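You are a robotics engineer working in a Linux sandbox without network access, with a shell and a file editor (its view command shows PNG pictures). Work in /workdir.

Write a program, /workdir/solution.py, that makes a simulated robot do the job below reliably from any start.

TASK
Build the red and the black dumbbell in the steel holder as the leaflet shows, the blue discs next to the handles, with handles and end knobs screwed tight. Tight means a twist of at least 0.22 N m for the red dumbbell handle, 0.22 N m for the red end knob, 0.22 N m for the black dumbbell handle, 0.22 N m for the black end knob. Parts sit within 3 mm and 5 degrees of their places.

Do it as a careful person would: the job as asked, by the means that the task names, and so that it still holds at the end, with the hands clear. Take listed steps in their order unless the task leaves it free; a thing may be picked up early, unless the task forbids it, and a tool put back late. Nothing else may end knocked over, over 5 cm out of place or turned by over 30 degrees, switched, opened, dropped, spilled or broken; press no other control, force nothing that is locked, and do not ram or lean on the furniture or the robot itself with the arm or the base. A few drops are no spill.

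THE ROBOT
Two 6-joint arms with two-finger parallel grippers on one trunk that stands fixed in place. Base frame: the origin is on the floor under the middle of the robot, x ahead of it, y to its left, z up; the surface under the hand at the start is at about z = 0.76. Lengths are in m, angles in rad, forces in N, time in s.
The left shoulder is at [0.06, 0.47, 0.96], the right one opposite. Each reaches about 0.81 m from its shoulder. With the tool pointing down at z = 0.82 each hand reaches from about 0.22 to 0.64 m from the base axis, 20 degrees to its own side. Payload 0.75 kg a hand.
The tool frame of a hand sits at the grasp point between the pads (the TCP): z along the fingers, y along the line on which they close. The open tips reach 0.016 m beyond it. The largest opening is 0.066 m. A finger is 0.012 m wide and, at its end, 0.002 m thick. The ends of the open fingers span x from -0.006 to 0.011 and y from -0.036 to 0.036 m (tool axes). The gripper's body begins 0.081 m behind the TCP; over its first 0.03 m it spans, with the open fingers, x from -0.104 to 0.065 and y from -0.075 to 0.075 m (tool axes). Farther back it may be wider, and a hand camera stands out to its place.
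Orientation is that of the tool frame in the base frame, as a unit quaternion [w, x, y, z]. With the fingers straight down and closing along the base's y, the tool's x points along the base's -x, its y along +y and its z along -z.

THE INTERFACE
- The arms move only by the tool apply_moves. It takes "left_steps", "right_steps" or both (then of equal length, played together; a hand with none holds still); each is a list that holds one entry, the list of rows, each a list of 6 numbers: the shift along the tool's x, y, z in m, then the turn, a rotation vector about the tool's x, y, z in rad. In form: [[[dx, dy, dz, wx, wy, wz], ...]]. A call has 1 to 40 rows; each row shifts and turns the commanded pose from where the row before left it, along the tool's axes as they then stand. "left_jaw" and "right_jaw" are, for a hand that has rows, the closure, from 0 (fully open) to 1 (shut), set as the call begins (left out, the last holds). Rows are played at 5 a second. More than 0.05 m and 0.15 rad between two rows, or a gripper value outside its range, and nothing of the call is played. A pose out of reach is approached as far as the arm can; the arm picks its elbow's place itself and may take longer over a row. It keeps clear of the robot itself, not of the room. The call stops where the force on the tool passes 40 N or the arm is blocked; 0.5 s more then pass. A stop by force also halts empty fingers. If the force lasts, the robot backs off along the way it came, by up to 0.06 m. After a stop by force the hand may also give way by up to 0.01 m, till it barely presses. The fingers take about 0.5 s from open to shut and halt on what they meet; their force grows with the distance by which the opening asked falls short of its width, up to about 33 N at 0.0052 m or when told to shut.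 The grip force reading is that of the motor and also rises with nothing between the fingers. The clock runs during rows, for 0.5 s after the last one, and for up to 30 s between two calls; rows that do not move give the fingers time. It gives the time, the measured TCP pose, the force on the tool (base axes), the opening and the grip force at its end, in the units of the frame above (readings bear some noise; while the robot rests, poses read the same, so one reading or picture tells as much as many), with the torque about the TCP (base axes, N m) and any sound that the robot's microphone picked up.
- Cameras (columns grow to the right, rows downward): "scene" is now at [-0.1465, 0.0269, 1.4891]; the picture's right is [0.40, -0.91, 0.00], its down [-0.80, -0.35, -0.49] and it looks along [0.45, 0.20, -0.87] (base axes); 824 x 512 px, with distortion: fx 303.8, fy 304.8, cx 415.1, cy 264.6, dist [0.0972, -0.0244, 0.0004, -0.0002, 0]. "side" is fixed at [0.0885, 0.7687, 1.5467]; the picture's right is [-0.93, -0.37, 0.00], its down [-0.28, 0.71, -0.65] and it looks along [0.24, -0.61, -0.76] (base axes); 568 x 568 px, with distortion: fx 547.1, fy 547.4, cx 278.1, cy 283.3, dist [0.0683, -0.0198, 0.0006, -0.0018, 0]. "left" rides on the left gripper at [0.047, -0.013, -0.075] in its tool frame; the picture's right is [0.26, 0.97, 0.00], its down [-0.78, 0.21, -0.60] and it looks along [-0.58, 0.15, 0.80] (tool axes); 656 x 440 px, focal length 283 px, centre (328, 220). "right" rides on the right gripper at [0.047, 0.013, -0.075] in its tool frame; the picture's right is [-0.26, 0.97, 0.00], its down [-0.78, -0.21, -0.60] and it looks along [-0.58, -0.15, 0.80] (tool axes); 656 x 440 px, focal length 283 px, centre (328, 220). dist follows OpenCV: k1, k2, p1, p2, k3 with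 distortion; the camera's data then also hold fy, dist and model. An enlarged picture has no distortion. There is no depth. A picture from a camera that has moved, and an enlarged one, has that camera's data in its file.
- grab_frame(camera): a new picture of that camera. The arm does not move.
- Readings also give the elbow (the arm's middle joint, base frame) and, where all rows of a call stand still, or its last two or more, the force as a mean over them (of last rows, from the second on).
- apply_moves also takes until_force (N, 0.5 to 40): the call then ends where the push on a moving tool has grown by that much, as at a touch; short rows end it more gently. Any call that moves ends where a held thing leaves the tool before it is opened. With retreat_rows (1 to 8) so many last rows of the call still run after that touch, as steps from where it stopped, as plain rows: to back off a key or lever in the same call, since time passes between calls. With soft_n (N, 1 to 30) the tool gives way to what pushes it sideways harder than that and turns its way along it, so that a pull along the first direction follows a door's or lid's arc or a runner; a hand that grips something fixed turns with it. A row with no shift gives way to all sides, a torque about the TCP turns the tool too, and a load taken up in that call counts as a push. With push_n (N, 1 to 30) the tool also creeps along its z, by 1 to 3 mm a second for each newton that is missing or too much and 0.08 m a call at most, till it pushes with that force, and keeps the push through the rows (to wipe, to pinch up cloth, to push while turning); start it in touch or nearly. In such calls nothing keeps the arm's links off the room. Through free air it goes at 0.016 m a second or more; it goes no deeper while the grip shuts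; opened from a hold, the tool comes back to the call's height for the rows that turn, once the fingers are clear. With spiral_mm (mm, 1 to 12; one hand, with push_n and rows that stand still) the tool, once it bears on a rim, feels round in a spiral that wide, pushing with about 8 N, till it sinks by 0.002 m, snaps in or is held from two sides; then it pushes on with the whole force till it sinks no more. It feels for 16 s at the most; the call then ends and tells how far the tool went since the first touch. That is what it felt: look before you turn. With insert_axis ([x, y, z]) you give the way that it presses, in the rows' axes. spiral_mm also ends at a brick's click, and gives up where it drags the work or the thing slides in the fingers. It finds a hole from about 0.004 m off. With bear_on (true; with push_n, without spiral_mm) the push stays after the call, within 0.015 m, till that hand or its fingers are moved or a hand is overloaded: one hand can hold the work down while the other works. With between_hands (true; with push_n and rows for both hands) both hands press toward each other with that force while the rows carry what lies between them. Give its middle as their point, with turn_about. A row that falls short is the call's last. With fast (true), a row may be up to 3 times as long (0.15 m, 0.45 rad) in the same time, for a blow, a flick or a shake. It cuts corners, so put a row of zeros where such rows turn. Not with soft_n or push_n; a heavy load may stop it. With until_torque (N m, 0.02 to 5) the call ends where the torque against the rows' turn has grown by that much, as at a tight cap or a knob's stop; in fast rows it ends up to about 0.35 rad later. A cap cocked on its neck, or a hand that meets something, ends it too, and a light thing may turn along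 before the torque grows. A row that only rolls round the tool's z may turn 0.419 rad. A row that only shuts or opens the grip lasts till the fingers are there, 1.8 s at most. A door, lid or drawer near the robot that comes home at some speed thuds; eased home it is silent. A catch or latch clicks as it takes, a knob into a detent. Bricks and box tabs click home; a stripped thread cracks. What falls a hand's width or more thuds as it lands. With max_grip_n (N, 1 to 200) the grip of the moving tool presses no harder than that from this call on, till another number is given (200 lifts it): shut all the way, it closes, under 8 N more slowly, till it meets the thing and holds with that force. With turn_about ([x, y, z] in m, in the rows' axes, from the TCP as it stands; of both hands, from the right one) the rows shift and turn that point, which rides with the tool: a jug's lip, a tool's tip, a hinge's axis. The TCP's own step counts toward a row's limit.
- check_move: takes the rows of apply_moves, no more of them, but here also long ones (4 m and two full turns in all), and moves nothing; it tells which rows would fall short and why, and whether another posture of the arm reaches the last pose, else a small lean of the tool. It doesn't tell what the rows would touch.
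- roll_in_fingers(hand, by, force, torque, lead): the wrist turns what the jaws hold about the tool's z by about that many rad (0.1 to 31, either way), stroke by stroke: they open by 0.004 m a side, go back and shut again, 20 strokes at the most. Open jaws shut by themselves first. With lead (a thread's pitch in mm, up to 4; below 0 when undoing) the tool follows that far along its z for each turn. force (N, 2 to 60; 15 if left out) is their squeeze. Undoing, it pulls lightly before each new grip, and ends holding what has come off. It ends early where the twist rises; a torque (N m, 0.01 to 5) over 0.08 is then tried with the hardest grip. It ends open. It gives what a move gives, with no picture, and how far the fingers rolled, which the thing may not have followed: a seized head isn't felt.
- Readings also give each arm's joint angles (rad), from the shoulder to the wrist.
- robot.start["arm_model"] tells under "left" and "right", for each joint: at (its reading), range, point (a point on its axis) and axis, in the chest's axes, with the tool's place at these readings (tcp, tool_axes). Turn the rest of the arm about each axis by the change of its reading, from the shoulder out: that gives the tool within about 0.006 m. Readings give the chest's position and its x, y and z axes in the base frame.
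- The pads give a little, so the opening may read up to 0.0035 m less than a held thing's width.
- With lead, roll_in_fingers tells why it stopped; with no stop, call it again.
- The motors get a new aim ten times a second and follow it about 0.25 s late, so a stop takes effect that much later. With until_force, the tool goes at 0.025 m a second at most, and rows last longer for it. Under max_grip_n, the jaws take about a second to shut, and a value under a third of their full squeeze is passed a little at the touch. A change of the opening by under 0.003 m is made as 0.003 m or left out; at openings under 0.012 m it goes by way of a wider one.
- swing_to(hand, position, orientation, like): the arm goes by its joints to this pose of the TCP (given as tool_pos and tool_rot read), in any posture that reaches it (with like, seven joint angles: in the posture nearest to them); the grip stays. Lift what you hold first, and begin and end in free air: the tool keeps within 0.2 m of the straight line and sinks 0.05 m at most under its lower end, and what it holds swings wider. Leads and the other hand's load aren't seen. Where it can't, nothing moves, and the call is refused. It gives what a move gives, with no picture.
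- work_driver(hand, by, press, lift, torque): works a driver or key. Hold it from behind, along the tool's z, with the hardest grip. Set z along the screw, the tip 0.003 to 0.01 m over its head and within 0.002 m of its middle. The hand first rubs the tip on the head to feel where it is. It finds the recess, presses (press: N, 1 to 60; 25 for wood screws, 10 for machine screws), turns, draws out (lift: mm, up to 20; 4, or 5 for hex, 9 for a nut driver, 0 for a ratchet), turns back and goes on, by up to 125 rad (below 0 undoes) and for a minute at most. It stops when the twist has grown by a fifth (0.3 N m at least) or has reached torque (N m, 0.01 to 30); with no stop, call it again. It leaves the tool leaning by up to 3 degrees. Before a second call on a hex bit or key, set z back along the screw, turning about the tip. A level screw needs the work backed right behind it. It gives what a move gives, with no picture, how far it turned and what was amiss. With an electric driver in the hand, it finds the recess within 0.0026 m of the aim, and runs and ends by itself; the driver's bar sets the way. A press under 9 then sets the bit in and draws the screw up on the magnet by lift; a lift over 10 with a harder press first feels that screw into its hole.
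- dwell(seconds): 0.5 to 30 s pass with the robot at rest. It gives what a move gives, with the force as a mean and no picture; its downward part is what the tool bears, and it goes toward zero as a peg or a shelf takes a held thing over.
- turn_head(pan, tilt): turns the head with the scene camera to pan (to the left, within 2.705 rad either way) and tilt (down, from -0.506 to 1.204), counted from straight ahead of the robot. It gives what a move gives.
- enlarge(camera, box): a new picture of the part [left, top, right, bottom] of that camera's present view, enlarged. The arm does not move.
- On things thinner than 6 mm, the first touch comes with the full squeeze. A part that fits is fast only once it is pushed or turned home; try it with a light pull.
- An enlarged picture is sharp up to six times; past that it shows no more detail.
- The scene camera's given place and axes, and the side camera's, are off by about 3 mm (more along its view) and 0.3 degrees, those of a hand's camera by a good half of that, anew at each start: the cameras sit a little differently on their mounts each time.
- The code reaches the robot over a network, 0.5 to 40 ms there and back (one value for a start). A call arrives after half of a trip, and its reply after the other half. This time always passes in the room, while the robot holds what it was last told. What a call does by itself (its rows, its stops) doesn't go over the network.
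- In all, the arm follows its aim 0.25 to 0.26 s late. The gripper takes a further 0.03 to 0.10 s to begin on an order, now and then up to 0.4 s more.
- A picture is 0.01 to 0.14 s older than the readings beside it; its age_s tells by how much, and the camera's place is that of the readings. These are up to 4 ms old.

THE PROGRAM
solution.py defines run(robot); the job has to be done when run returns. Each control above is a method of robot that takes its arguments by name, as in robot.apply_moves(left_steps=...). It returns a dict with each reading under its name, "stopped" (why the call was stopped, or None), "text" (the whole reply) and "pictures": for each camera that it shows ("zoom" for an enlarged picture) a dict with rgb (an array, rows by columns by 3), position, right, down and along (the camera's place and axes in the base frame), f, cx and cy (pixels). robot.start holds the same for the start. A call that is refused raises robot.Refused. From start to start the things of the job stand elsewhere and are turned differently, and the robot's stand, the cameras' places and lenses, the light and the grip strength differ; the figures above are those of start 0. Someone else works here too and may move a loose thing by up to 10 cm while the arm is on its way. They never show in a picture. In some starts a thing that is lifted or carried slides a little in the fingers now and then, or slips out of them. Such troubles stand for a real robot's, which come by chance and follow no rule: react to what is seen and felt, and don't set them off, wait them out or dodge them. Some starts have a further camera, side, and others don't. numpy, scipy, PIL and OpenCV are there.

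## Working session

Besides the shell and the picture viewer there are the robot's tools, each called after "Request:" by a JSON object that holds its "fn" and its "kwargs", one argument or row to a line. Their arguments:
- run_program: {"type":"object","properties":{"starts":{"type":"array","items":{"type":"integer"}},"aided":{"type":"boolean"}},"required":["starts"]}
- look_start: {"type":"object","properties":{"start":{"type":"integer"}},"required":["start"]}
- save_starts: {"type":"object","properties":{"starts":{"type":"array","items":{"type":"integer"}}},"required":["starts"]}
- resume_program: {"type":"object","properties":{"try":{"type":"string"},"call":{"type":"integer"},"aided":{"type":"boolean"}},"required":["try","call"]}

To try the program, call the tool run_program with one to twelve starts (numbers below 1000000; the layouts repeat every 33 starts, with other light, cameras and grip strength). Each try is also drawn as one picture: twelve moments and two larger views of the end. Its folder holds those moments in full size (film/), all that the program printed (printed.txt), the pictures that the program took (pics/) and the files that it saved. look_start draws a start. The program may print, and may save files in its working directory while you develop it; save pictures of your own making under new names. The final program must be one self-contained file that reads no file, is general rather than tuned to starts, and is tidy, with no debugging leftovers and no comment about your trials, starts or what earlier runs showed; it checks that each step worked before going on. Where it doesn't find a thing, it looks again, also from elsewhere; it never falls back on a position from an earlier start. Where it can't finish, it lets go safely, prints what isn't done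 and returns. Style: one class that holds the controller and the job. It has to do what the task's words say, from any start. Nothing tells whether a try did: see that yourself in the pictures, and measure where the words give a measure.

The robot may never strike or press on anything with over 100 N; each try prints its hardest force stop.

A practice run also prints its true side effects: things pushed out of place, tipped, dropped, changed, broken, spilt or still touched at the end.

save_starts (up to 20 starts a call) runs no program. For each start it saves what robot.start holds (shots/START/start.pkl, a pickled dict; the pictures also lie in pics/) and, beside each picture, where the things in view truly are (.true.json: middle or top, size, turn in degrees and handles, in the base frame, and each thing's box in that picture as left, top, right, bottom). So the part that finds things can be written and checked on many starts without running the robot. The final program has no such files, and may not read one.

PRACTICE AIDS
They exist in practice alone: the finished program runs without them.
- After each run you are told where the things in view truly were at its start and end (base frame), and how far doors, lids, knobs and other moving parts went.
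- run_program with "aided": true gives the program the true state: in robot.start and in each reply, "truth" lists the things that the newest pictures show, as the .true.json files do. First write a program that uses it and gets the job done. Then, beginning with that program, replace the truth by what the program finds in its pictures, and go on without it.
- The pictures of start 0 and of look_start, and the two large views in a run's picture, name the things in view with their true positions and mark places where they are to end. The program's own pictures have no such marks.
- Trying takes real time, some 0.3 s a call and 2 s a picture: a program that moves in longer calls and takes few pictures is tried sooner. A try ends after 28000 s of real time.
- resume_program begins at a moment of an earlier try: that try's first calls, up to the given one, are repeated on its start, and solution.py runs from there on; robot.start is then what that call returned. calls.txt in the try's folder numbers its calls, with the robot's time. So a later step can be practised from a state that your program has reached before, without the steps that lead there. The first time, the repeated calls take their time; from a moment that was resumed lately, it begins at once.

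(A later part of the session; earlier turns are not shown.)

```bash
cd /workdir; sed -n 900,1220p dev/main.py
```

```text
        stations = [(own, 0.36, 0, 0), (own, 0.38, 1.7, 0.2), (own, 0.35, -1.9, -0.2), ((own + shared) / 2, 0.38, -1.5, 0),
                    (shared, 0.25, -2.6, 0), (shared, 0.22, -0.9, 0), (shared, 0.33, 0.3, 0.3), ((own + shared) / 2, 0.37, 1.6, 0),
                    (own, 0.35, 2.7, 0), (own - [0.04, 0, 0], 0.22, 2.0, 0)]
        sightings, arm.fit = [], np.zeros(18)
        for place, distance, roll, lean in stations:
            self.station(arm, place, distance, roll, lean)
            view = self.look(arm.name)
            sightings.append((view, self.sight_discs(arm, view, discs), self.sight_fingertips(arm, view)))
            if len(sightings) in (1, 3):
                self.adjust(arm, sightings, discs)
        self.adjust(arm, sightings, discs)
        sightings = [(view, self.sight_discs(arm, view, discs), tips) for view, _, tips in sightings]
        if self.adjust(arm, sightings, discs) > 0.5 or sum(len(seen) > 0 for _, seen, _ in sightings) < 5:
            raise RuntimeError(f'the {arm.name} arm could not be calibrated')

    # ---------------------------------------------------------------- planning

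    def socket(self, tower):
        """The middle of the floor of a dumbbell's socket."""
        return np.r_[(self.holder.pos + self.holder.frame[:, 0] * tower.side * SOCKET_OFFSET)[:2], SOCKET_FLOOR]

    def seat(self, tower):
        """Where a dumbbell's next part comes to lie, and how far its rod stands out over that."""
        seat, rise = self.socket(tower), SOCKET_RIM - SOCKET_FLOOR
        for part in tower.parts:
            seat, rise = np.r_[part.pos[:2], seat[2] + part.shape.shoulder], max(rise, part.shape.height) - part.shape.shoulder
        return seat, rise

    def nearest_arm(self, place):
        return min(self.arms.values(), key=lambda arm: norm(place - arm.shoulder))

    def grip_yaws(self, part):
        """The tool's yaws at which the fingers meet a knob's flats."""
        return heading(part.frame[:, 1]) + HEXAGON if part.kind == 'knob' else None

    def pile(self, place):
        return [part for part in self.parts if norm((part.pos - place)[:2]) < 0.02]

    def around(self, place):
        """The obstacles that stand out over a place, but for those in the pile there."""
        return self.obstacles(self.pile(place), place[2] + 0.009)

    def plan(self, arm, part, start, goal, rise):
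        """The best way for an arm to pick a part up at one place and to bring it down on another."""
        pinch, ends = UP * part.shape.grip[0], (self.around(start), self.around(goal))
        ways = [(self.posture(arm, start + pinch, 0.03, lean, ends[0], self.grip_yaws(part)),
                 self.posture(arm, goal + pinch, rise + 0.012, lean, ends[1])) for lean in LEANS]
        grip, drop = min(ways, key=lambda way: way[0].cost + way[1].cost)
        grip.cost += drop.cost
        return grip

    def level_places(self, part, pedestals):
        """Where a part can stand: on the bare table, on a tray between two slots, or on top of a resting disc."""
        places = self.bare_table + [(one.slot + two.slot) / 2 for one, two in combinations(self.parts, 2)
                                    if norm(one.slot - two.slot) < 0.1]
        places += [other.pos + UP * other.shape.height for other in self.resting_parts()
                   if pedestals and other.kind in DISCS and other is not part and other.shape.radius > part.shape.radius - 0.003]
        rows = self.obstacles([part])
        return [place for place in places if (norm(rows[:, :2] - place[:2], axis=1) - rows[:, 3])[rows[:, 2] > place[2] + 0.003].min()
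                > part.shape.radius + 0.003]

    def route(self, part, tower):
        """The plan for the first leg of a part's way, and the place of the relay if it takes both arms."""
        seat, rise = self.seat(tower)
        direct = min((self.plan(arm, part, part.pos, seat, rise) for arm in self.arms.values()), key=lambda way: way.cost)
        options = [(direct.cost, direct, None)]
        for place in self.level_places(part, pedestals=True) if direct.cost > 2 else []:
            if all(norm((place - arm.shoulder)[:2]) < 0.62 for arm in self.arms.values()) and norm(place - part.pos) > 0.03:
                builder = self.nearest_arm(seat)
                onward = self.plan(builder, part, place, seat, rise).cost + 1.5
                for feeder in self.arms.values() if onward < direct.cost else []:
                    first = self.plan(feeder, part, part.pos, place, 0.01)
                    options.append((first.cost + onward, first, place))
        return min(options, key=lambda option: option[0])[1:]

    def choose(self, tower, kind):
        """Of two like discs, the one clear of the handles comes first, and the one that both arms reach last."""
        def rank(part):
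            crowded = any(other.kind == 'handle' and 0 < norm(other.pos - part.pos) < 0.1 for other in self.parts)
            return crowded, -max(norm(part.pos - arm.shoulder) for arm in self.arms.values())

        return min((part for part in self.parts if part.kind == kind and part.owner == tower.colour and not part.mounted), key=rank)

    # ---------------------------------------------------------------- finding a part

    def hover(self, arm, part, pinch, frame):
        """Brings the open hand over a part, where the camera sees it between the fingers."""
        point = part.pos + part.frame[:, 2] * pinch
        top = part.pos[2] + part.frame[2, 2] * part.shape.height
        aside = frame[:, 0] * [1, 1, 0] * (0.03 if top > point[2] + 0.03 and part.kind == 'handle' else 0.005)
        self.travel(arm, np.r_[point[:2], max(top + 0.035, point[2] + 0.055)] + aside, frame)

    def refine(self, view, shape, guess, side, depth, turns):
        """Fits all the edges of a part near a guess: within `side` across the line of sight, `depth` along it, and these turns."""
        sight = guess.pos + guess.frame[:, 2] * shape.shoulder / 2 - view.pos
        shifts = lattice((side, 0.0005), (side, 0.0005), (depth, 0.0015)) @ [[1, 0, 0], [0, 1, 0], sight / sight[2]]
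        return self.sweep(view, shape, guess.pos, guess.frame, shifts, turns, 0.0003,
                          np.r_[0.002, 0.002, 0.002, abs(turns).max(0).clip(0, 0.06)], shape.shoulder / 2)

    def locate(self, arm, part):
        """Corrects a resting part's place by the hand's camera; tells whether it is there.

        Its colour gives the first guess, and where that fails, the place at which it is expected."""
        shape, fallen, hexagonal = part.shape, tilt_of(part.frame) > 0.1, part.kind in ('end', 'knob')
        view = self.close_up(arm, part.pos + part.frame[:, 2] * shape.shoulder * 0.6, 0.14 + shape.shoulder)
        if part.kind == 'end' and part.mounted:
            shape, guesses = Record(**{**vars(shape), 'body': None, 'details': shape.details[2:]}), []
        else:
            places = part.pos - resting(shape, part.frame) + lattice((0.024, 0.003), (0.024, 0.003), (0, 1))
            guesses = self.spot(view, part.kind, part.colour, places, [part.frame], FALLEN / 2 if fallen else RAISED)[:1]
        part.lost = True
        for guess in guesses + [part]:
            if part.mounted and part.kind in DISCS:
                self.hide_column(view, guess.pos, guess.frame, 0.008, shape.shoulder, 0.07)
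            sway = (0.015, 0.015) if part.kind == 'handle' else (0, 1)
            spin = (np.pi / 6 if guess is part else 0.06, 0.03) if hexagonal else (0, 1)
            turns = lattice(*[(0.03, 0.03)] * 3) if fallen else lattice(sway, sway, spin)
            fit = self.refine(view, shape, guess, 0.004 if guess is part else 0.002, 0.0045 if part.mounted else 0.009, turns)
            coloured = sample(view.masks[part.colour], project(view, part.shape.body * [0.7, 0.7, 1] @ fit.frame.T + fit.pos)[None])
            if fit.score > 0.6 and coloured.mean() > 0.3 if guess is part else fit.score > 0.45:
                part.pos, part.frame, part.lost = fit.pos, fit.frame, False
                break
        return not part.lost

    def strays(self, view, part, places, frames):
        """What looks like a lost part in a picture, upright or in these attitudes, apart from the parts that are known."""
        for other in self.parts:
            if other.colour == part.colour and not other.lost:
                self.hide(view, (other.shape.body * [1.1, 1.1, 1]) @ other.frame.T + other.pos, view.masks[part.colour])
        view.masks[part.colour] *= view.clear
        return (self.spot(view, part.kind, part.colour, places, spread=RAISED),
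                self.spot(view, part.kind, part.colour, places, frames, FALLEN))

    def inspect(self, part, place, roll, lean=0.0, rise=0.0):
        """Looks closely for a lost part, in any attitude, at a place or up to `rise` above it; tells whether it is there."""
        arm, shape, sway = self.nearest_arm(place), part.shape, lattice(*[(0.05, 0.05)] * 3)
        place = place + UP * (0.008 + rise / 2)
        self.use(arm)
        self.station(arm, place, 0.2 + 0.6 * shape.shoulder, roll, lean)
        view = self.close_up(arm, place, 0.2 + shape.shoulder)
        places = place + lattice((0.044, 0.004), (0.044, 0.004), (0.01 + rise / 2, 0.01))
        upright, fallen = self.strays(view, part, places, ATTITUDES)
        guesses = [(guess, lattice((0, 1), (0, 1), (0.05, 0.05))) for guess in upright[:2]] + [(guess, sway) for guess in fallen[:5]]
        two_ended, fits = shape.height > shape.shoulder, []
        for guess, turns in guesses:
            ways = [guess, flipped(shape, guess)]
            for way in ways if two_ended else [max(ways, key=lambda way: way.frame[2, 2])]:
                fit = self.refine(view, shape, way, 0.001 if turns is sway else 0.003, 0.018, turns)
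                if turns is sway and fit.score > 0.4:
                    fit = self.refine(view, shape, fit, 0.001, 0.009, sway / 2)
                fit.evidence *= 1 if turns is sway else 1.1
                if (shape.hull @ fit.frame.T + fit.pos)[:, 2].min() > TABLE - 0.004:
                    fits.append(fit)
        best = max(fits, key=lambda fit: fit.evidence, default=None)
        if not best or best.score < 0.55 or two_ended and any(
                fit.evidence > best.evidence - 6 for fit in fits if fit.frame[:, 2] @ best.frame[:, 2] < 0):
            return False
        if part.kind == 'knob':
            facing, averted = sorted([best, flipped(shape, best)], key=lambda way: norm(way.pos - view.pos))
            hole = self.sweep(view, KNOB_HOLE, facing.pos, facing.frame, lattice(*[(0.001, 0.0005)] * 3), np.zeros((1, 3)), 0.0003, STANDING / 20)
            best = facing if hole.score > 0.5 else averted
        part.pos, part.frame, part.lost = best.pos, best.frame, False
        return True

    def seek(self, part):
        """Looks for a lost part where it was last and on the rods there, then by the head's camera, then by the hands' from above.

        A like part in its last place is taken as lost too, since it may lie on that."""
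        last = np.r_[part.pos[:2], TRAY]
        for other in self.resting_parts():
            other.lost = other.kind == part.kind and norm((other.pos - last)[:2]) < 0.03
        rods = [(seat, rise) for seat, rise in map(self.seat, self.towers.values()) if norm((seat - last)[:2]) < 0.05]
        if any(self.inspect(part, place, 0, rise=rise) for place, rise in [(last, 0), *rods]):
            return
        outlooks = [None, last, None, *(self.holder.pos + [x, y, 0] for x in (0.1, -0.08) for y in (0.12, -0.12))]
        for attempt, outlook in enumerate(outlooks):
            if outlook is None:
                view = self.overview(attempt)
            else:
                self.use(self.nearest_arm(outlook))
                self.station(self.nearest_arm(outlook), outlook, 0.4, 0)
                view = self.look(self.nearest_arm(outlook).name)
            seen, fits = [], sum(self.strays(view, part, self.table_grid(TRAY, 0.006, 0.3), ATTITUDES[:15]), [])
            for fit in sorted(fits, key=lambda fit: 0.3 * norm(fit.pos - last) - fit.score):
                place = np.r_[(fit.pos + fit.frame[:, 2] * part.shape.shoulder / 2)[:2], TRAY]
                if 0.18 < norm(place - self.nearest_arm(place).shoulder) < 0.75 and all(norm(place - other) > 0.03 for other in seen):
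                    seen.append(place)
            if any(self.inspect(part, place, roll) for place in seen[:3] for roll in (attempt % 3 - 1.0, 2.4)):
                return

    # ---------------------------------------------------------------- handling

    def pick(self, way, part, grip, force=200):
        """Grips a part at a height on its axis, and lifts it clear."""
        arm, (pinch, width), frame = way.arm, grip, tool_frame(way.yaw, way.lean)
        if way.room < -0.012:
            raise RuntimeError(f'there is no room to grip the {part.name}')
        self.use(arm)
        for _ in range(3):
            expected = part.pos
            self.hover(arm, part, pinch, frame)
            if not self.locate(arm, part):
                raise RuntimeError(f'the {part.name} is not where it was expected')
            if norm(part.pos - expected) < 0.008:
                break
        tilt = tilt_of(part.frame)
        if np.sin(tilt) > 0.3:
            frame = tool_frame(way.yaw + wrap(heading(part.frame[:, 2]) - way.yaw, np.pi), way.lean)
        elif part.kind == 'knob':
            frame = tool_frame(way.yaw + wrap(self.grip_yaws(part)[0] - way.yaw, np.pi / 3), way.lean)
        pos = part.pos + part.frame[:, 2] * pinch - frame @ PINCH
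        above = pos + UP * max(part.shape.shoulder - pinch + 0.012, 0.008)
        self.glide(arm, np.r_[pos[:2], self.pose(arm)[0][2]], frame)
        self.glide(arm, above + UP * 0.012, frame)
        self.align(arm, above, frame, 0.0008)
        self.sink(arm, pos[2], 0.002, 0.002)
        pos, frame = self.pose(arm)
        self.shut_hand(arm, force)
        if not -0.0045 < self.gap(arm) - width < (0.008 if width == HEX_FLATS and tilt > 0.1 else 0.002):
            self.felt += [[*(pos + frame @ [0, side * 0.035, 0.016]), 0.002] for side in (-1, 1)]
            part.missed.append(grip)
            raise RuntimeError(f'the {arm.name} hand did not get hold of the {part.name}')
        arm.held, self.felt, part.missed = self.hold_of(arm, part, pinch), [], []
        rods = [seat[2] + rise - part.pos[2] for seat, rise in map(self.seat, self.towers.values()) if norm((seat - part.pos)[:2]) < 0.02]
        self.plumb(arm, pos[2] + 0.035 + max([pinch * np.sin(tilt), *rods]))
        self.settle(arm)

    def hold_of(self, arm, part, pinch):
        """How a part sits in the tool's frame, once the fingers have centred and squared it."""
        pos, frame = self.pose(arm)
        point, frame = frame.T @ (part.pos + part.frame[:, 2] * pinch - pos) * [1, 0, 1], frame.T @ part.frame
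        axis = np.clip(frame[:, 2], [-1, -0.01, -1], [1, 0.01, 1])
        frame = rot(turn_between(frame[:, 2], axis / norm(axis))) @ frame
        if part.kind == 'knob' and self.gap(arm) < HEX_FLATS + 0.002:
            frame = frame @ rot(UP * wrap(heading(frame[1]), np.pi / 3))
        return Record(part=part, pinch=pinch, gap=self.gap(arm), pos=point - frame[:, 2] * pinch, frame=frame)

    def check_hold(self, arm, swing=0.0):
        """Measures how the part sits in the fingers. It may have slid, or swung by up to `swing` about them."""
        held, shape = arm.held, arm.held.part.shape
        pos, frame = self.pose(arm)
        middle = held.pos + held.frame[:, 2] * shape.shoulder / 2
        view = self.on_tool(arm, self.close_up(arm, pos + frame @ middle, 0.09 + 0.4 * shape.shoulder + 2 * swing * held.pinch))
        sight = (middle - view.pos) * [1, 0, 1] / (middle - view.pos)[2]
        spin, step = 0.06 if held.part.kind == 'end' else 0, 0.04 if held.pinch < 0.02 else 0.02
        fits = []
        for scope in (1, 3):
            shifts = lattice((0.002 * scope, 0.0005), (0.0005, 0.0005), (0.004 * scope, 0.001)) @ [[1, 0, 0], [0, 1, 0], sight]
            turns = [rotvec(rot([0, angle, 0]) @ rot(held.frame[:, 2] * twist))
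                     for angle, twist in lattice((2 * step * scope + swing, step), (spin, 0.03))]
            fits.append(self.sweep(view, shape, held.pos, held.frame, shifts, turns, 0.0003,
                                   np.array([0.002, 0.0005, 0.002, 0.01, 0.05, spin]), held.pinch))
            fits[-1].score -= 0.02 * (scope - 1)
            if fits[-1].score > 0.7:
                break
        fit = max(fits, key=lambda fit: fit.score)
        if fit.score > 0.55:
            held.pos, held.frame = fit.pos, fit.frame

    def held_lean(self, arm):
        """The tool's lean at which the held part stands upright, or as nearly as the wrist allows."""
        return np.clip(np.arctan2(-arm.held.frame[0, 2], -arm.held.frame[2, 2]), -MOST_LEAN, MOST_LEAN)

    def upright(self, arm, yaw):
        """The tool's axes, near this yaw, at which the held part stands upright."""
        frame = tool_frame(yaw, self.held_lean(arm))
        rest = turn_between(frame @ arm.held.frame[:, 2], UP)
        return rot(rest) @ frame if norm(rest) < 0.15 else frame

    def carrying_posture(self, arm, place, rise, yaws=None):
        return self.posture(arm, place + UP * arm.held.pinch, rise, self.held_lean(arm), self.around(place), yaws)

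    def lower(self, arm, foot, frame, depth, slack, tolerance):
        """Brings the held part's origin to a point and sinks it; tells whether it went that deep, but for `slack`."""
        pos = foot - frame @ arm.held.pos
        self.glide(arm, pos + UP * 0.012, frame, 0.008)
        self.align(arm, pos, frame, tolerance)
        return self.sink(arm, pos[2] - depth, slack)

    def release(self, arm):
        """Lets the support take the held part's weight, opens, and rises clear of it."""
        held, loaded = arm.held, self.sag(arm, arm.anchor)
        self.command(arm, [arm.aim - loaded * share for share in (0.3, 0.6, 0.9, 0.9)])
        (pos, frame), part, arm.held = self.pose(arm), held.part, None
        part.pos, part.frame = pos + frame @ held.pos, rot(turn_between(frame @ held.frame[:, 2], UP)) @ frame @ held.frame
        self.open_hand(arm)
        self.withdraw(arm, part)

    def withdraw(self, arm, part):
        self.plumb(arm, max(part.pos[2] + part.shape.height + 0.035, self.pose(arm)[0][2] + 0.01), 0.006)
        self.settle(arm)

    def set_down(self, arm, place=None, shun=None):
        """Stands the held part on a place, or on the handiest free one, which may have to lie away from a point."""
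        part = arm.held.part
        self.check_hold(arm)
        if place is None:
            here = self.pose(arm)[0]
            places = [place for place in self.level_places(part, pedestals=False) if shun is None or norm(place - shun) > 0.17]
            place = min(sorted(places, key=lambda place: norm(place - here))[:80], default=part.slot,
                        key=lambda place: self.carrying_posture(arm, place, 0.03).cost + 3 * norm(place - here))
        yaw = self.carrying_posture(arm, place, 0.03).yaw
        frame = self.upright(arm, yaw)
        self.travel(arm, place + resting(part.shape, frame @ arm.held.frame) + UP * 0.035 - frame @ arm.held.pos, frame)
        self.check_hold(arm)
        frame = self.upright(arm, yaw)
        self.lower(arm, place + resting(part.shape, frame @ arm.held.frame) + UP * 0.012, frame, 0.013, 0.0025, 0.0015)
        self.release(arm)
        part.pos[2] = place[2]

    def righting_way(self, part, ignore=()):
        """The best way to grip a part that lies or leans, for turning it upright."""
        axis, tilt, obstacles, ways = part.frame[:, 2], tilt_of(part.frame), self.obstacles([*self.pile(part.pos), *ignore]), []
        upside_down = tilt > np.pi - 0.3
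        for arm, grip, side, lean in product(self.arms.values(), part.shape.righting_grips, (-1, 1), np.linspace(0, MOST_LEAN, 6)):
            way = self.posture(arm, part.pos + axis * grip[0], 0.035 + grip[0] * np.sin(tilt), side * lean, obstacles,
                               self.grip_yaws(part) if upside_down else [heading(-side * axis)])
            short = max(min(tilt, np.pi / 2) - lean - MOST_LEAN, 0)
            way.grip = grip
            way.cost += (0.5 * part.shape.righting_grips.index(grip) + 20 * short * (grip[0] < 0.02)
                         + 6 * part.missed.count(grip) + 10 * (way.room < 0))
```

```bash
cd /workdir; sed -n 1220,1530p dev/main.py
```

```text
                         + 6 * part.missed.count(grip) + 10 * (way.room < 0))
            ways.append(way)
        return min(ways, key=lambda way: way.cost)

    def make_room(self, part, way):
        """Moves the loose part aside that most hampers a way to grip; tells whether there was one."""
        loose = [other for other in self.resting_parts() if norm(other.pos - part.pos) < 0.15 + part.shape.shoulder]
        room, other = max(((self.righting_way(part, [other]).room, other) for other in loose), key=lambda pair: pair[0], default=(-1, None))
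        if room < way.room + 0.004:
            return False
        way = min((self.posture(arm, other.pos + UP * other.shape.grip[0], 0.03, lean, self.around(other.pos), self.grip_yaws(other))
                   for arm, lean in product(self.arms.values(), LEANS)), key=lambda way: way.cost)
        self.pick(way, other, other.shape.grip)
        self.set_down(way.arm, shun=part.pos + part.frame[:, 2] * part.shape.shoulder)
        return True

    def stand_up(self, part):
        """Picks up a part that lies or leans, turns it upright as far as the wrist goes, and sets it down.

        A long part is held lightly near its top at first, so that it swings down by its own weight.
        Which side of a lying knob has the hole shows only in a look along its axis."""
        if part.kind == 'knob' and abs(part.frame[2, 2]) < 0.5:
            roll, part.lost = wrap(heading(part.frame[:, 2]) - self.bearing(self.nearest_arm(part.pos), part.pos), np.pi), True
            if not any(self.inspect(part, part.pos - resting(part.shape, part.frame), roll + offset, 0.4) for offset in (0, 0.4, -0.4)):
                return
        way = self.righting_way(part)
        if way.room < 0.003 and self.make_room(part, way):
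            return
        arm, pinch = way.arm, way.grip[0]
        self.pick(way, part, way.grip, 10 if pinch > 0.02 else 200)
        if pinch > 0.02:
            self.shut_hand(arm)
            held = arm.held
            swing = turn_between(held.frame[:, 2], UP @ self.pose(arm)[1]) / 2
            frame = rot(swing) @ held.frame
            held.pos, held.frame = held.pos + (held.frame - frame)[:, 2] * pinch, frame
            self.check_hold(arm, norm(swing))
        self.set_down(arm)
        part.lost = True

    # ---------------------------------------------------------------- fitting

    def hold_beside(self, arm, target, frame, rise, room):
        """Takes the held part `rise` over a target, and so far aside that the camera has `room` round that in clear view."""
        held, shape = arm.held, arm.held.part.shape
        view = self.on_tool(arm, arm.camera)
        view.clear = np.ones(view.size, np.float32)
        self.hide_fingers(view, self.gap(arm))
        self.hide_column(view, held.pos, held.frame, shape.radius, 0, shape.shoulder)
        view.clear[[0, -1]] = view.clear[:, [0, -1]] = 0
        offsets = lattice((0.09, 0.003), (0.09, 0.003), (0, 1)) + UP * rise
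        positions, frames = self.within_reach(arm, target + offsets, [frame] * len(offsets), held.pos)
        points = ((target - positions)[:, None] @ frames)[:, 0]
        free = sample(cv2.distanceTransform(view.clear.astype(np.uint8), cv2.DIST_L2, 5), project(view, points)[None])[0]
        depth = (points - view.pos) @ view.axes[:, 2]
        free *= depth ** 2 / norm(points - view.pos, axis=1) / view.f
        best = (np.minimum(free, room) - 0.1 * norm(offsets, axis=1) - 0.02 * norm(frames[..., 2] - frame[:, 2], axis=1)).argmax()
        self.travel(arm, positions[best], frames[best])

    def find_tip(self, arm, expected):
        """The middle of a rod's top, from a close-up."""
        view = self.close_up(arm, expected, 0.04)
        fit = self.sweep(view, ROD_TIP, expected, np.eye(3), lattice((0.012, 0.0003), (0.012, 0.0003), (0, 1)), np.zeros((1, 3)),
                         0.0002, np.array([0.001, 0.001, 0, 0, 0, 0]))
        return fit.pos if fit.score > 0.45 + 10 * norm(fit.pos - expected) else None

    def sight_tip(self, arm, tip, frame):
        """Holds the part beside and above a rod, and finds the rod's top next to it."""
        for attempt in range(4):
            self.hold_beside(arm, tip, frame, 0.02 + 0.007 * attempt, 0.016 + 0.004 * attempt)
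            found = self.find_tip(arm, tip)
            if found is not None:
                if norm(found - tip) < 0.006:
                    return found
                tip = found
        raise RuntimeError('the top of the rod is not where it was')

    def thread(self, arm, tower):
        """Lowers the held disc, handle or knob over the dumbbell's rod. After a miss it aims a little aside."""
        part, (seat, rise) = arm.held.part, self.seat(tower)
        tip = seat + UP * rise
        self.check_hold(arm)
        yaw = self.carrying_posture(arm, seat, rise + 0.012).yaw
        for offset in ((0, 0), (0, 0), (1, 0), (-1, 0), (0, 1), (0, -1), (0, 0)):
            tip = self.sight_tip(arm, tip, self.upright(arm, yaw))
            self.check_hold(arm)
            frame, slack = self.upright(arm, yaw), 0.006 if part.kind == 'knob' else 0.0035
            entry = (tip - frame @ arm.held.pos)[2]
            if (self.lower(arm, tip + UP * 0.004 + rot(UP * yaw) @ [*offset, 0] * 0.001, frame, 0.012, slack, 0.0005)
                    and (part.kind not in DISCS or self.slide_down(arm, entry - rise - 0.001) < entry - 0.008)):
                break
            self.plumb(arm, entry + 0.02)
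            self.settle(arm)
        else:
            raise RuntimeError(f'the {part.name} does not go on the rod')
        for other in tower.parts:
            other.pos = other.pos + (tip - seat) * [1, 1, 0]
        self.release(arm)

    def slide_down(self, arm, height):
        """Takes a disc down its rod in stages; gives the height that the TCP came to.

        Where the disc wedges, the hand eases off, and leaves the rest to its weight."""
        start = self.pose(arm, arm.anchor)[0][2]
        for stage in np.linspace(start, height, int((start - height) / 0.012) + 2)[1:]:
            lag = self.plumb(arm, stage)
            if lag > 0.01:
                self.plumb(arm, stage + lag - 0.003)
                break
        return stage + lag

    def socket_end(self, arm, tower):
        """Sets the held end into its socket, flats to flats."""
        held = arm.held

        def fitting_frame():
            yaw = heading(self.holder.frame[:, 0]) - heading(self.upright(arm, 0) @ held.frame[:, 0])
            return self.upright(arm, self.carrying_posture(arm, self.socket(tower), 0.03, yaw + HEXAGON).yaw)

        self.check_hold(arm)
        for _ in range(5):
            seat = self.socket(tower)
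            self.hold_beside(arm, seat, fitting_frame(), 0.075, 0.04)
            if not self.find_socket(arm, tower):
                self.review()
                continue
            if norm(self.socket(tower) - seat) > 0.01:
                continue
            self.check_hold(arm)
            frame, seat = fitting_frame(), self.socket(tower)
            self.travel(arm, seat + UP * 0.05 - frame @ held.pos, frame)
            if self.lower(arm, np.r_[seat[:2], SOCKET_RIM + 0.005], frame, SOCKET_RIM - SOCKET_FLOOR + 0.007, 0.0055, 0.0007):
                return self.release(arm)
            self.plumb(arm, (seat - frame @ held.pos)[2] + 0.04)
            self.settle(arm)
        raise RuntimeError(f'the {held.part.name} does not go into its socket')

    def find_socket(self, arm, tower):
        """Corrects the holder's pose by a close-up of a socket's rim; tells whether that is there."""
        held, (pos, frame), seat = arm.held, self.pose(arm), self.socket(tower)
        view = self.close_up(arm, seat, 0.16)
        self.hide_column(view, pos + frame @ held.pos, frame @ held.frame, 0.026, 0, held.part.shape.shoulder)
        fit = self.sweep(view, SOCKET, seat, self.holder.frame, lattice((0.015, 0.001), (0.015, 0.001), (0, 1)),
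                         lattice((0, 1), (0, 1), (0.06, 0.03)), 0.0005, np.array([0.002, 0.002, 0.001, 0, 0, 0.03]))
        if fit.score > 0.75:
            self.holder = Record(pos=np.r_[(fit.pos - fit.frame[:, 0] * tower.side * SOCKET_OFFSET)[:2], TABLE], frame=fit.frame)
        return fit.score > 0.75

    def screw(self, arm, part, seat):
        """Turns a handle or knob that rests on its thread, stroke by stroke, till it stops.

        A slow stroke from a fresh grip then gives it its twist. A far dumbbell is reached with the hand
        leaning, and in shorter strokes."""
        (pinch, width), obstacles = part.shape.turning_grip, self.around(part.pos)
        bearing, height = self.bearing(arm, part.pos), part.pos[2]

        def effort(way):
            half, lean = way
            frames = np.array([tool_frame(bearing + roll, lean) for roll in np.linspace(-half, half, 13)])
            return self.strain(arm, part.pos + UP * pinch, 0.012, frames, obstacles)[0].max() + 1 / half + 2 * abs(lean)

        def pose_at(roll, turned=0.0):
            frame = tool_frame(bearing + roll, lean)
            foot = np.r_[part.pos[:2], max(height - THREAD_PITCH * turned / (2 * np.pi), seat[2] - 0.001)]
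            return foot + UP * pinch - frame @ (PINCH * UP), frame

        half, lean = min(product(HEXAGON[1:] / 2, LEANS), key=effort)
        roll = self.grip_yaws(part)[0] - bearing if part.kind == 'knob' else half
        pos, frame = pose_at(0)
        self.glide(arm, np.r_[pos[:2], self.pose(arm)[0][2]], frame)
        self.glide(arm, pos + UP * 0.012, frame)
        at, resists = 0.0, False
        while height > seat[2] - 0.004:
            start = half + 0.1 - (half + 0.1 - roll) % (np.pi / 3)
            self.follow(arm, map(pose_at, np.linspace(at, start, int(abs(start - at) / 0.13) + 2)))
            self.align(arm, *pose_at(start), 0.0008)
            self.shut_hand(arm)
            if not -0.0045 < self.gap(arm) - width < 0.003:
                raise RuntimeError(f'the {arm.name} hand did not get hold of the {part.name}')
            stroke, pace = (0.5, 0.02) if resists else (start + half, 0.12 if height - seat[2] > 0.0025 else 0.07)
            turns = np.linspace(0, stroke, int(stroke / pace) + 2)[1:]
            stopped = self.follow(arm, (pose_at(start - turn, turn) for turn in turns), until_torque=TIGHT if resists else 0.2)
            at = roll = wrap(yaw_and_tilt(self.pose(arm)[1])[0] - bearing)
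            self.open_hand(arm)
            if stopped and resists:
                return self.withdraw(arm, part)
            height, resists = height - THREAD_PITCH * (start - roll) / (2 * np.pi), bool(stopped)
        raise RuntimeError(f'the {part.name} does not get tight')

    # ---------------------------------------------------------------- the job

    def use(self, arm):
        for other in self.arms.values():
            if other is not arm:
                self.park(other)

    def fetch(self, part, tower):
        """Gets a part into a hand that reaches its dumbbell, by way of the other hand if need be.

        Lost parts that are tall are sought first, as the hands could run into them."""
        for other in sorted(self.parts, key=lambda other: (other.shape.height < 0.03, other is not part)):
            if other.lost and (other is part or other.shape.height > 0.03):
                self.seek(other)
            elif other.lost:
                self.inspect(other, np.r_[other.pos[:2], TRAY], 0)
        for _ in range(10):
            if part.lost:
                raise RuntimeError(f'the {part.name} is nowhere to be seen')
            if tilt_of(part.frame) > 0.1:
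                self.stand_up(part)
                if part.lost:
                    self.seek(part)
                continue
            way, place = self.route(part, tower)
            self.pick(way, part, part.shape.grip)
            if place is None:
                return way.arm
            self.set_down(way.arm, place)
        raise RuntimeError(f'the {part.name} cannot be brought to the holder')

    def confirm(self, arm, part, seat, heights):
        """Looks whether a part is on its dumbbell, at about one of these heights over its seat; gives the true one."""
        frame, slack = self.pose(arm)[1], 0.004
        inward = -np.sign(wrap(yaw_and_tilt(frame)[0] - self.bearing(arm, seat)))
        for roll, height in product((0, 0.7 * inward), heights):
            part.pos, part.mounted = seat + UP * height, True
            part.frame = self.holder.frame if part.kind == 'end' else np.eye(3)
            self.hover(arm, part, part.shape.grip[0], rot(UP * roll) @ frame)
            if self.locate(arm, part) and norm((part.pos - seat)[:2]) < 0.006 and -slack < part.pos[2] - seat[2] < max(heights) + slack:
                return part.pos[2] - seat[2]
        part.mounted, part.lost = False, True

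    def mount(self, part, tower):
        """Brings a part to its seat and makes it fast, going on from wherever an earlier attempt left it."""
        seat = self.seat(tower)[0]
        arm, thread = self.nearest_arm(seat), THREADS.get(part.kind, 0)
        if part.mounted or part.lost and norm((part.pos - seat)[:2]) < 0.02:
            self.use(arm)
            self.confirm(arm, part, seat, np.unique([thread, thread / 2, 0]))
        if not part.mounted:
            arm = self.fetch(part, tower)
            (self.socket_end if part.kind == 'end' else self.thread)(arm, tower)
            seat = self.seat(tower)[0]
            if self.confirm(arm, part, seat, [thread]) is None:
                raise RuntimeError(f'the {part.name} is not on its seat')
        if thread:
            self.screw(arm, part, seat)
            height = self.confirm(arm, part, seat, [0, thread / 2, thread])
            if height is None or height > 0.0025:
                raise RuntimeError(f'the {part.name} stopped short of its seat')
        tower.parts.append(part)

    def let_go(self):
        """Sets down whatever the hands hold, and takes them out of the way."""
        for arm in sorted(self.arms.values(), key=lambda arm: arm.parked):
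            if not arm.parked:
                self.settle(arm)
            if arm.held:
                self.set_down(arm)
            elif self.gap(arm) < 0.06:
                self.open_hand(arm)
            self.park(arm)

    def persist(self, step, *arguments):
        """Does a step; when it goes wrong, clears the hands, looks again and repeats it."""
        for attempt in range(ATTEMPTS):
            try:
                if attempt:
                    self.let_go()
                    if self.parts:
                        self.review()
                return step(*arguments)
            except self.troubles as trouble:
                print(f'Trouble: {trouble}.')
                if attempt == ATTEMPTS - 1:
                    raise

    def prepare(self):
        self.persist(self.survey)
        for arm in self.arms.values():
            self.persist(self.calibrate, arm)
            self.park(arm)
        side = 1 if self.holder.frame[1, 0] > 0 else -1
        self.towers['red'].side, self.towers['black'].side = side, -side

    def build(self):
        try:
            self.prepare()
            for kind in LEAFLET:
                for tower in self.towers.values():
                    self.persist(self.mount, self.choose(tower, kind), tower)
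            print('Both dumbbells are built, with handles and knobs tight.')
        except self.troubles as trouble:
            print(f'Giving up: {trouble}.')
            for tower in self.towers.values():
                print(f'Not done on the {tower.colour} dumbbell:', ', '.join(LEAFLET[len(tower.parts):]) or 'nothing')
        for _ in range(3):
            with suppress(*self.troubles):
                return self.let_go()


def run(robot):
    DumbbellBuilder(robot).build()
```

```bash
cd /workdir; cat dev/wrap.py; cat dev/stress.py; cat dev/drops.py; cat dev/stats.py; cat dev/edit.py
```

```text
import sys,pickle,os,time,copy,traceback; sys.path.insert(0,'/workdir/dev')
from main import *
np.set_printoptions(precision=2,suppress=True,linewidth=220)
class Spy:
    """records calls, pictures and truth"""
    def __init__(s,robot,start=None,n=0):
        s.r=robot; s.start=dict(robot.start); s.Refused=robot.Refused; s.truth=robot.start.get('truth'); s.n=n; s.pic=None
        if start is not None:
            st=pickle.load(open(f'/workdir/shots/{start}/start.pkl','rb')); s.start['arm_model']=st['arm_model']; s.start['pictures']=st['pictures']
    def __getattr__(s,k):
        def f(**kw):
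            r=getattr(s.r,k)(**kw); s.n+=1
            if r.get('pictures'):
                s.pic=list(r['pictures'].values())[0]
                if r.get('truth'): s.truth=r['truth']
            x=[l for l in r['text'].split('\n') if l and not l.startswith(('left_','right_','chest','head','clock','left joints','right joints','pictures','truth'))]
            x=[l for l in x if not l.startswith('stops so far')]
            if x and k not in('enlarge','grab_frame'): print('   >>',s.n,str(x)[:300])
            return r
        return f
class Dev(DumbbellBuilder):
    def __init__(s,robot,start=None,n=0):
        s.log=[]; s.moves=[]; s.states={}; s.score=0; super().__init__(Spy(robot,start,n))
    def mark(s,*a):
        """state to resume from"""
        print(f'#{s.robot.n} t={s.reply["clock"]:.0f}',*a); s.states[s.robot.n]=pickle.dumps((s.arms,s.parts,s.holder,s.towers,s.bare_table,a))
    def restore(s,run):
        s.arms,s.parts,s.holder,s.towers,s.bare_table,a=pickle.loads(pickle.load(open(f'/workdir/runs/{run}/states.pkl','rb'))[s.robot.n])
        for p in s.parts: p.shape=KINDS[p.kind]
        return a
    def look(s,camera,*a,**k):
        v=super().look(camera,*a,**k); pic=dict(s.robot.pic); pic['rgb']=cv2.imencode('.jpg',pic['rgb'],[1,98,cv2.IMWRITE_JPEG_SAMPLING_FACTOR,cv2.IMWRITE_JPEG_SAMPLING_FACTOR_444])[1]
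        f=sys._getframe(1); tag=f.f_code.co_name
        if tag=='close_up': tag=f.f_back.f_code.co_name
        arm=s.arms.get(camera)
        s.log.append(dict(tag=tag,cam=camera,n=s.robot.n,pic=pic,view={k:x for k,x in vars(v).items() if k not in('image','masks','clear')},truth=s.robot.truth,tracks=[],
            pose=s.pose(arm) if arm else None,arm=s.lean_copy(arm) if arm else None,
            parts=[{k:x for k,x in vars(p).items() if k!='shape'} for p in s.parts],holder=s.holder and (s.holder.pos,s.holder.frame))); return v
    def lean_copy(s,arm):
        a=copy.copy(arm); a.mounts=[np.mean(arm.mounts,0)]
        if a.held: a.held=copy.copy(a.held); a.held.part=copy.copy(a.held.part)
        return a
    def track(s,view,shape,colour,pos,frame,spread,reach,pivot=0.0):
        r=super().track(view,shape,colour,pos,frame,spread,reach,pivot)
        if s.log and abs(view.f-s.log[-1]['view']['f'])<1e-6 and len(s.log[-1]['tracks'])<120: s.log[-1]['tracks'].append(dict(vpos=view.pos,vaxes=view.axes,shape=shape,colour=colour,pos=pos,frame=frame,spread=spread,reach=reach,out=r))
        return r
    def sweep(s,*a):
        r=super().sweep(*a); s.score=r.score; return r
    def command(s,arm,aims,*a,**k):
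        try: return super().command(arm,aims,*a,**k)
        finally:
            r=s.reply; n=arm.name; f=sys._getframe(1); s.moves.append(dict(n=s.robot.n,by=f.f_code.co_name,by2=f.f_back.f_code.co_name,arm=n,aim=arm.aim,anchor=arm.anchor,lead=arm.lead,q=s.joints(arm),pose=s.pose(arm),F=np.r_[r[n+'_ft_force'],r[n+'_torque']],held=arm.held.part.kind if arm.held else None,t=r['clock'],gap=s.gap(arm)))
    def align(s,arm,pos,frame,tol):
        n=s.robot.n; super().align(arm,pos,frame,tol); p,m=s.pose(arm); print('     align',s.robot.n-n,(p-pos)*1000,np.degrees(rotvec(m@frame.T)))
    def plumb(s,arm,height,*a):
        p0=s.pose(arm)[0]; r=super().plumb(arm,height,*a); print('     plumb %.0f lag %.1f'%((height-p0[2])*1000,r*1000),(s.pose(arm)[0]-p0)[:2]*1000); return r
    def report(s,what,part,p):
        c=part.pos+part.frame[:,2]*part.shape.height/2; t=s.true(c)
        print('   ',what,part.name,not part.lost,'%.2f'%s.score,'moved',(part.pos-p)*1000,'err',(c-t['centre'])*1000 if t else None,'tilt %.0f'%np.degrees(tilt_of(part.frame)),t and t['tilt'],'p',len(s.log)-1)
    def locate(s,arm,part,*a):
        p=part.pos
        try: return super().locate(arm,part,*a)
        finally: s.report('locate',part,p)
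    def inspect(s,part,*a):
        p=part.pos
        try: return super().inspect(part,*a)
        finally: s.report('inspect',part,p)
    def check_hold(s,arm,*a):
        h=arm.held; p0,m0=h.pos,h.frame; r=super().check_hold(arm,*a); p,m=s.pose(arm); c=p+m@(h.pos+h.frame[:,2]*h.part.shape.height/2); t=s.true(c)
        print('    hold',h.pos is not p0,'%.2f'%s.score,h.pos*1000,'d',(h.pos-p0)*1000,np.degrees(rotvec(h.frame@m0.T)),'err',(c-t['centre'])*1000 if t else None,'tilt %.1f'%np.degrees(tilt_of(m@h.frame)),t and t['tilt'],'p',len(s.log)-1); return r
    def find_socket(s,arm,t):
        p=s.socket(t); r=super().find_socket(arm,t); print('    socket',r,'%.2f'%s.score,(s.socket(t)-p)*1000,'p',len(s.log)-1); return r
    def find_tip(s,arm,e):
        r=super().find_tip(arm,e); print('    tip','%.2f'%s.score,None if r is None else (r-e)*1000,'p',len(s.log)-1); return r
    def pick(s,way,part,*a):
        print('   pick',way.arm.name,part.name,'lean %.0f roll %.0f cost %.1f'%(np.degrees(way.lean),np.degrees(wrap(way.yaw-s.bearing(way.arm,part.pos))),way.cost)); r=super().pick(way,part,*a); print('    gap',s.gap(way.arm)); return r
    def set_down(s,arm,*a,**k):
        p=arm.held.part; super().set_down(arm,*a,**k); print('   set_down',p.name,p.pos*1000)
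    def stand_up(s,part):
        print('   stand_up',part.name,part.pos*1000,part.frame[:,2]); return super().stand_up(part)
    def review(s):
        p=s.holder.pos; super().review(); print('   review holder moved',(s.holder.pos-p)*1000,'p',len(s.log)-1)
    def mount(s,part,tower):
        s.mark(len(s.towers['red'].parts)+len(s.towers['black'].parts),tower.colour,part.kind); return super().mount(part,tower)
    def calibrate(s,arm):
        super().calibrate(arm); print(np.degrees(arm.fit[:6]),arm.fit[6:9]*1000,np.degrees(arm.fit[9:12]),arm.fit[12:15]*1000,np.degrees(arm.fit[15:]))
    def let_go(s):
        print('   let_go',s.robot.n,'p',len(s.log)); s.save(); return super().let_go()
    def save(s): pickle.dump(dict(log=s.log,moves=s.moves),open('log.pkl','wb')); pickle.dump(s.states,open('states.pkl','wb'))
    def true(s,pos,name='',tol=.015):
        T=[t for t in s.robot.truth or [] if name in t['name'] and norm(np.array(t['centre'])-pos)<tol]
        return min(T,key=lambda t:norm(np.array(t['centre'])-pos),default=None)
def go(robot,cls=Dev,job=None,resume=None):
    import contextlib
    with open('dev.txt','w') as f, contextlib.redirect_stdout(f): b=go2(robot,cls,job,resume)
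    L=[l.strip()[:60] for l in open('dev.txt') if l.startswith(('END','ERROR','Giving','Trouble'))]; print(len(L),'lines;',' | '.join(L[-2:]))
def go2(robot,cls=Dev,job=None,resume=None):
    b=cls(robot,*resume[1:]) if resume else cls(robot)
    try:
        if resume: b.restore(resume[0])
        if job: job(b)
        else: b.build()
    except Exception as e:
        print('ERROR',b.robot.n,traceback.format_exc()[-900:])
    finally:
        try: b.look('scene',np.array([412,256]),500)
        finally: b.save(); print('END',b.robot.n,'cpu %.0f'%time.process_time(),[len(t.parts) for t in b.towers.values()])
    return b
from wrap import *
class Stress(Dev):
    rate=.06; undo=False
    def __init__(s,robot):
        super().__init__(robot); st=robot.start; s.rng=np.random.default_rng(int(abs(st['left_tool_pos'][0]*1e4+st['right_tool_pos'][1]*1e5)+time.time())); s.fuse=None; s.tested=set(); s.busy=False
    def hold_of(s,arm,part,*a):
        s.fuse=s.rng.uniform(0,1)**2*70 if s.rng.uniform()<s.rate else None; return super().hold_of(arm,part,*a)
    def follow(s,arm,poses,**k):
        poses=list(poses)
        if arm.held and s.fuse is not None and sys._getframe(1).f_code.co_name in('travel','glide','plumb'):
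            if s.fuse<len(poses):
                n=int(s.fuse)+1; s.fuse=None; super().follow(arm,poses[:n]); p,m=s.pose(arm); print('!drop',arm.held.part.name,(p+m@arm.held.pos)*1000,'p',len(s.log))
                s.command(arm,[arm.aim]*4,jaw=0); s.command(arm,[arm.aim]*4,jaw=1); arm.held.gap=1; s.command(arm,[arm.aim])
            s.fuse-=len(poses)
        return super().follow(arm,poses,**k)
    def withdraw(s,arm,part):
        if s.undo and sys._getframe(1).f_code.co_name=='screw' and part.name not in s.tested:
            s.tested.add(part.name); s.shut_hand(arm); p,m=s.pose(arm); c=np.r_[part.pos[:2],p[2]]; T=[]
            for a in np.arange(1,17)*.02:
                R=rot(UP*a); s.follow(arm,[(c+R@(p-c),R@m)]*2); T.append((np.degrees(rotvec(s.pose(arm)[1]@m.T)[2]),s.reply[arm.name+'_torque'][2]))
            print('!undo',part.name,' '.join('%.0f:%.2f'%t for t in T)); s.open_hand(arm); s.again=True
        return super().withdraw(arm,part)
    def mount(s,part,tower):
        s.again=False; super().mount(part,tower)
        if s.again: tower.parts.pop(); super().mount(part,tower)
from wrap import *
def drop(b,arm,rng,low,high):
    part=arm.held.part; p,m=b.pose(arm); share=rng.uniform(.2,.9)
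    goal=p+(b.holder.pos-p)*share+np.r_[rng.uniform(-.04,.04,2),0]; goal[2]=TRAY+rng.uniform(low,high)+norm(arm.held.pos)
    yaw=b.bearing(arm,goal)+rng.uniform(-.5,.5); tilt=rng.uniform(.1,.6); a=rng.uniform(0,7); frame=rot(tilt*np.array([np.cos(a),np.sin(a),0]))@tool_frame(yaw)
    while b.clearance(arm,*b.within_reach(arm,goal,frame),b.obstacles())[0]<.03: goal[2]+=.02
    b.travel(arm,goal,frame); p,m=b.pose(arm); print('!drop',part.name,(p+m@arm.held.pos)*1000,'tilt %.0f'%np.degrees(tilt))
    b.command(arm,[arm.aim]*6,jaw=0)
    try: b.command(arm,[arm.aim]*4,jaw=1)
    except RuntimeError as e: print(e)
def recover(b,part):
    for _ in range(6):
        if part.lost: b.seek(part)
        if tilt_of(part.frame)>.1: b.stand_up(part); continue
        way=min((b.posture(arm,part.pos+UP*part.shape.grip[0],.03,lean,b.around(part.pos),b.grip_yaws(part)) for arm in b.arms.values() for lean in LEANS),key=lambda w:w.cost)
        b.pick(way,part,part.shape.grip); b.set_down(way.arm); return
    raise RuntimeError('no recovery')
def job(b):
    rng=np.random.default_rng(int(b.robot.start['left_tool_pos'][0]*1e4+b.robot.start['right_tool_pos'][1]*1e5+1e6)); b.prepare()
    import main; main.ATTEMPTS=3
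    for kind in rng.permutation(['end','handle','knob',rng.choice(DISCS)]):
        part=b.choose(b.towers[rng.choice(['red','black'])],kind); b.mark(part.name)
        try:
            b.let_go()
            way=min((b.posture(arm,part.pos+UP*part.shape.grip[0],.03,lean,b.around(part.pos),b.grip_yaws(part)) for arm in b.arms.values() for lean in LEANS),key=lambda w:w.cost)
            b.pick(way,part,part.shape.grip); drop(b,way.arm,rng,.05,.12 if kind in('end','handle') else .22)
            b.let_go(); b.review(); b.mark('recover',part.name)
            b.persist(recover,b,part); print('!recovered',part.name)
        except RuntimeError as e: print('!failed',part.name,e)
        b.save()
    b.let_go()
import sys,re,glob,numpy as np
np.set_printoptions(precision=1,suppress=True,linewidth=200)
num=lambda s:[float(x) for x in re.findall(r'-?\d+\.?\d*(?:e-?\d+)?',s)]
for f in sorted(sum((glob.glob(f'/workdir/runs/{a}*/dev.txt') for a in sys.argv[1:]),[])):
    print('==',f.split('/')[-2]); step='';lift=0;first=False;prev=''; last=''
    def out(*a):
        global last
        print(step if step!=last else '   ',*a); last=step
    for l in open(f):
        l=l.rstrip()
        if l.startswith('#'): step=l
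        if l.strip().startswith('pick'): lift+=1; first=True; pk=l.strip()
        m=re.match(r'\s+hold (\w+) (\S+) \[(.*?)\] d \[(.*?)\] \[(.*?)\]',l)
        if m:
            d,r=np.array(num(m[4])),np.array(num(m[5]))
            if m[1]=='False' or float(m[2])<.65 or np.linalg.norm(d)>(3 if first else 1) or np.linalg.norm(r)>(2.5 if first else 1): out('lift',lift,'first' if first else 'later','hold',m[1],m[2],d,r,l[l.rindex('p'):])
            first=False
        m=re.match(r'\s+locate (.*) (True|False) (\S+) moved \[(.*?)\]',l)
        if m and (m[2]=='False' or float(m[3])<.65 or np.linalg.norm(num(m[4]))>6): out(l.strip()[:130])
        m=re.match(r'\s+tip (\S+) (.*) p',l)
        if m and (float(m[1])<.5 or np.linalg.norm(num(m[2]))>3.5): out(l.strip())
        m=re.match(r'\s+plumb (-\d+) lag (\S+) (.*)',l)
        if m and ((abs(float(m[2]))>7 and 'align' in prev) or np.linalg.norm(num(m[3]))>5): out('|',prev.strip()[:40],'|',l.strip())
        if l.strip().startswith(('ERROR','END','Trace','!','Trouble','Giving','Not done','inspect','stand_up','review')): out(l[:200])
        if '>>' in l and 'torque grew' not in l: out(l[:200])
        prev=l
class Ed:
    def __init__(s,p='/workdir/dev/main.py'): s.p=p; s.s=open(p).read()
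    def rep(s,a,b):
        assert s.s.count(a)==1,(s.s.count(a),a); s.s=s.s.replace(a,b)
    def cut(s,start,end,new):
        assert s.s.count(start)==1,(s.s.count(start),start)
        i=s.s.index(start); j=s.s.index(end,i) if end else len(s.s); s.s=s.s[:i]+new+s.s[j:]
    def method(s,name,new):
        import re
        i=s.s.index('    def %s('%name); m=re.search(r'\n\n(    def |    # ---|\ndef )',s.s[i:]); j=i+m.start()+2 if m else len(s.s)
        s.s=s.s[:i]+(new.strip('\n')+'\n\n' if new else '')+s.s[j:]
    def save(s): open(s.p,'w').write(s.s.rstrip('\n')+'\n')
```

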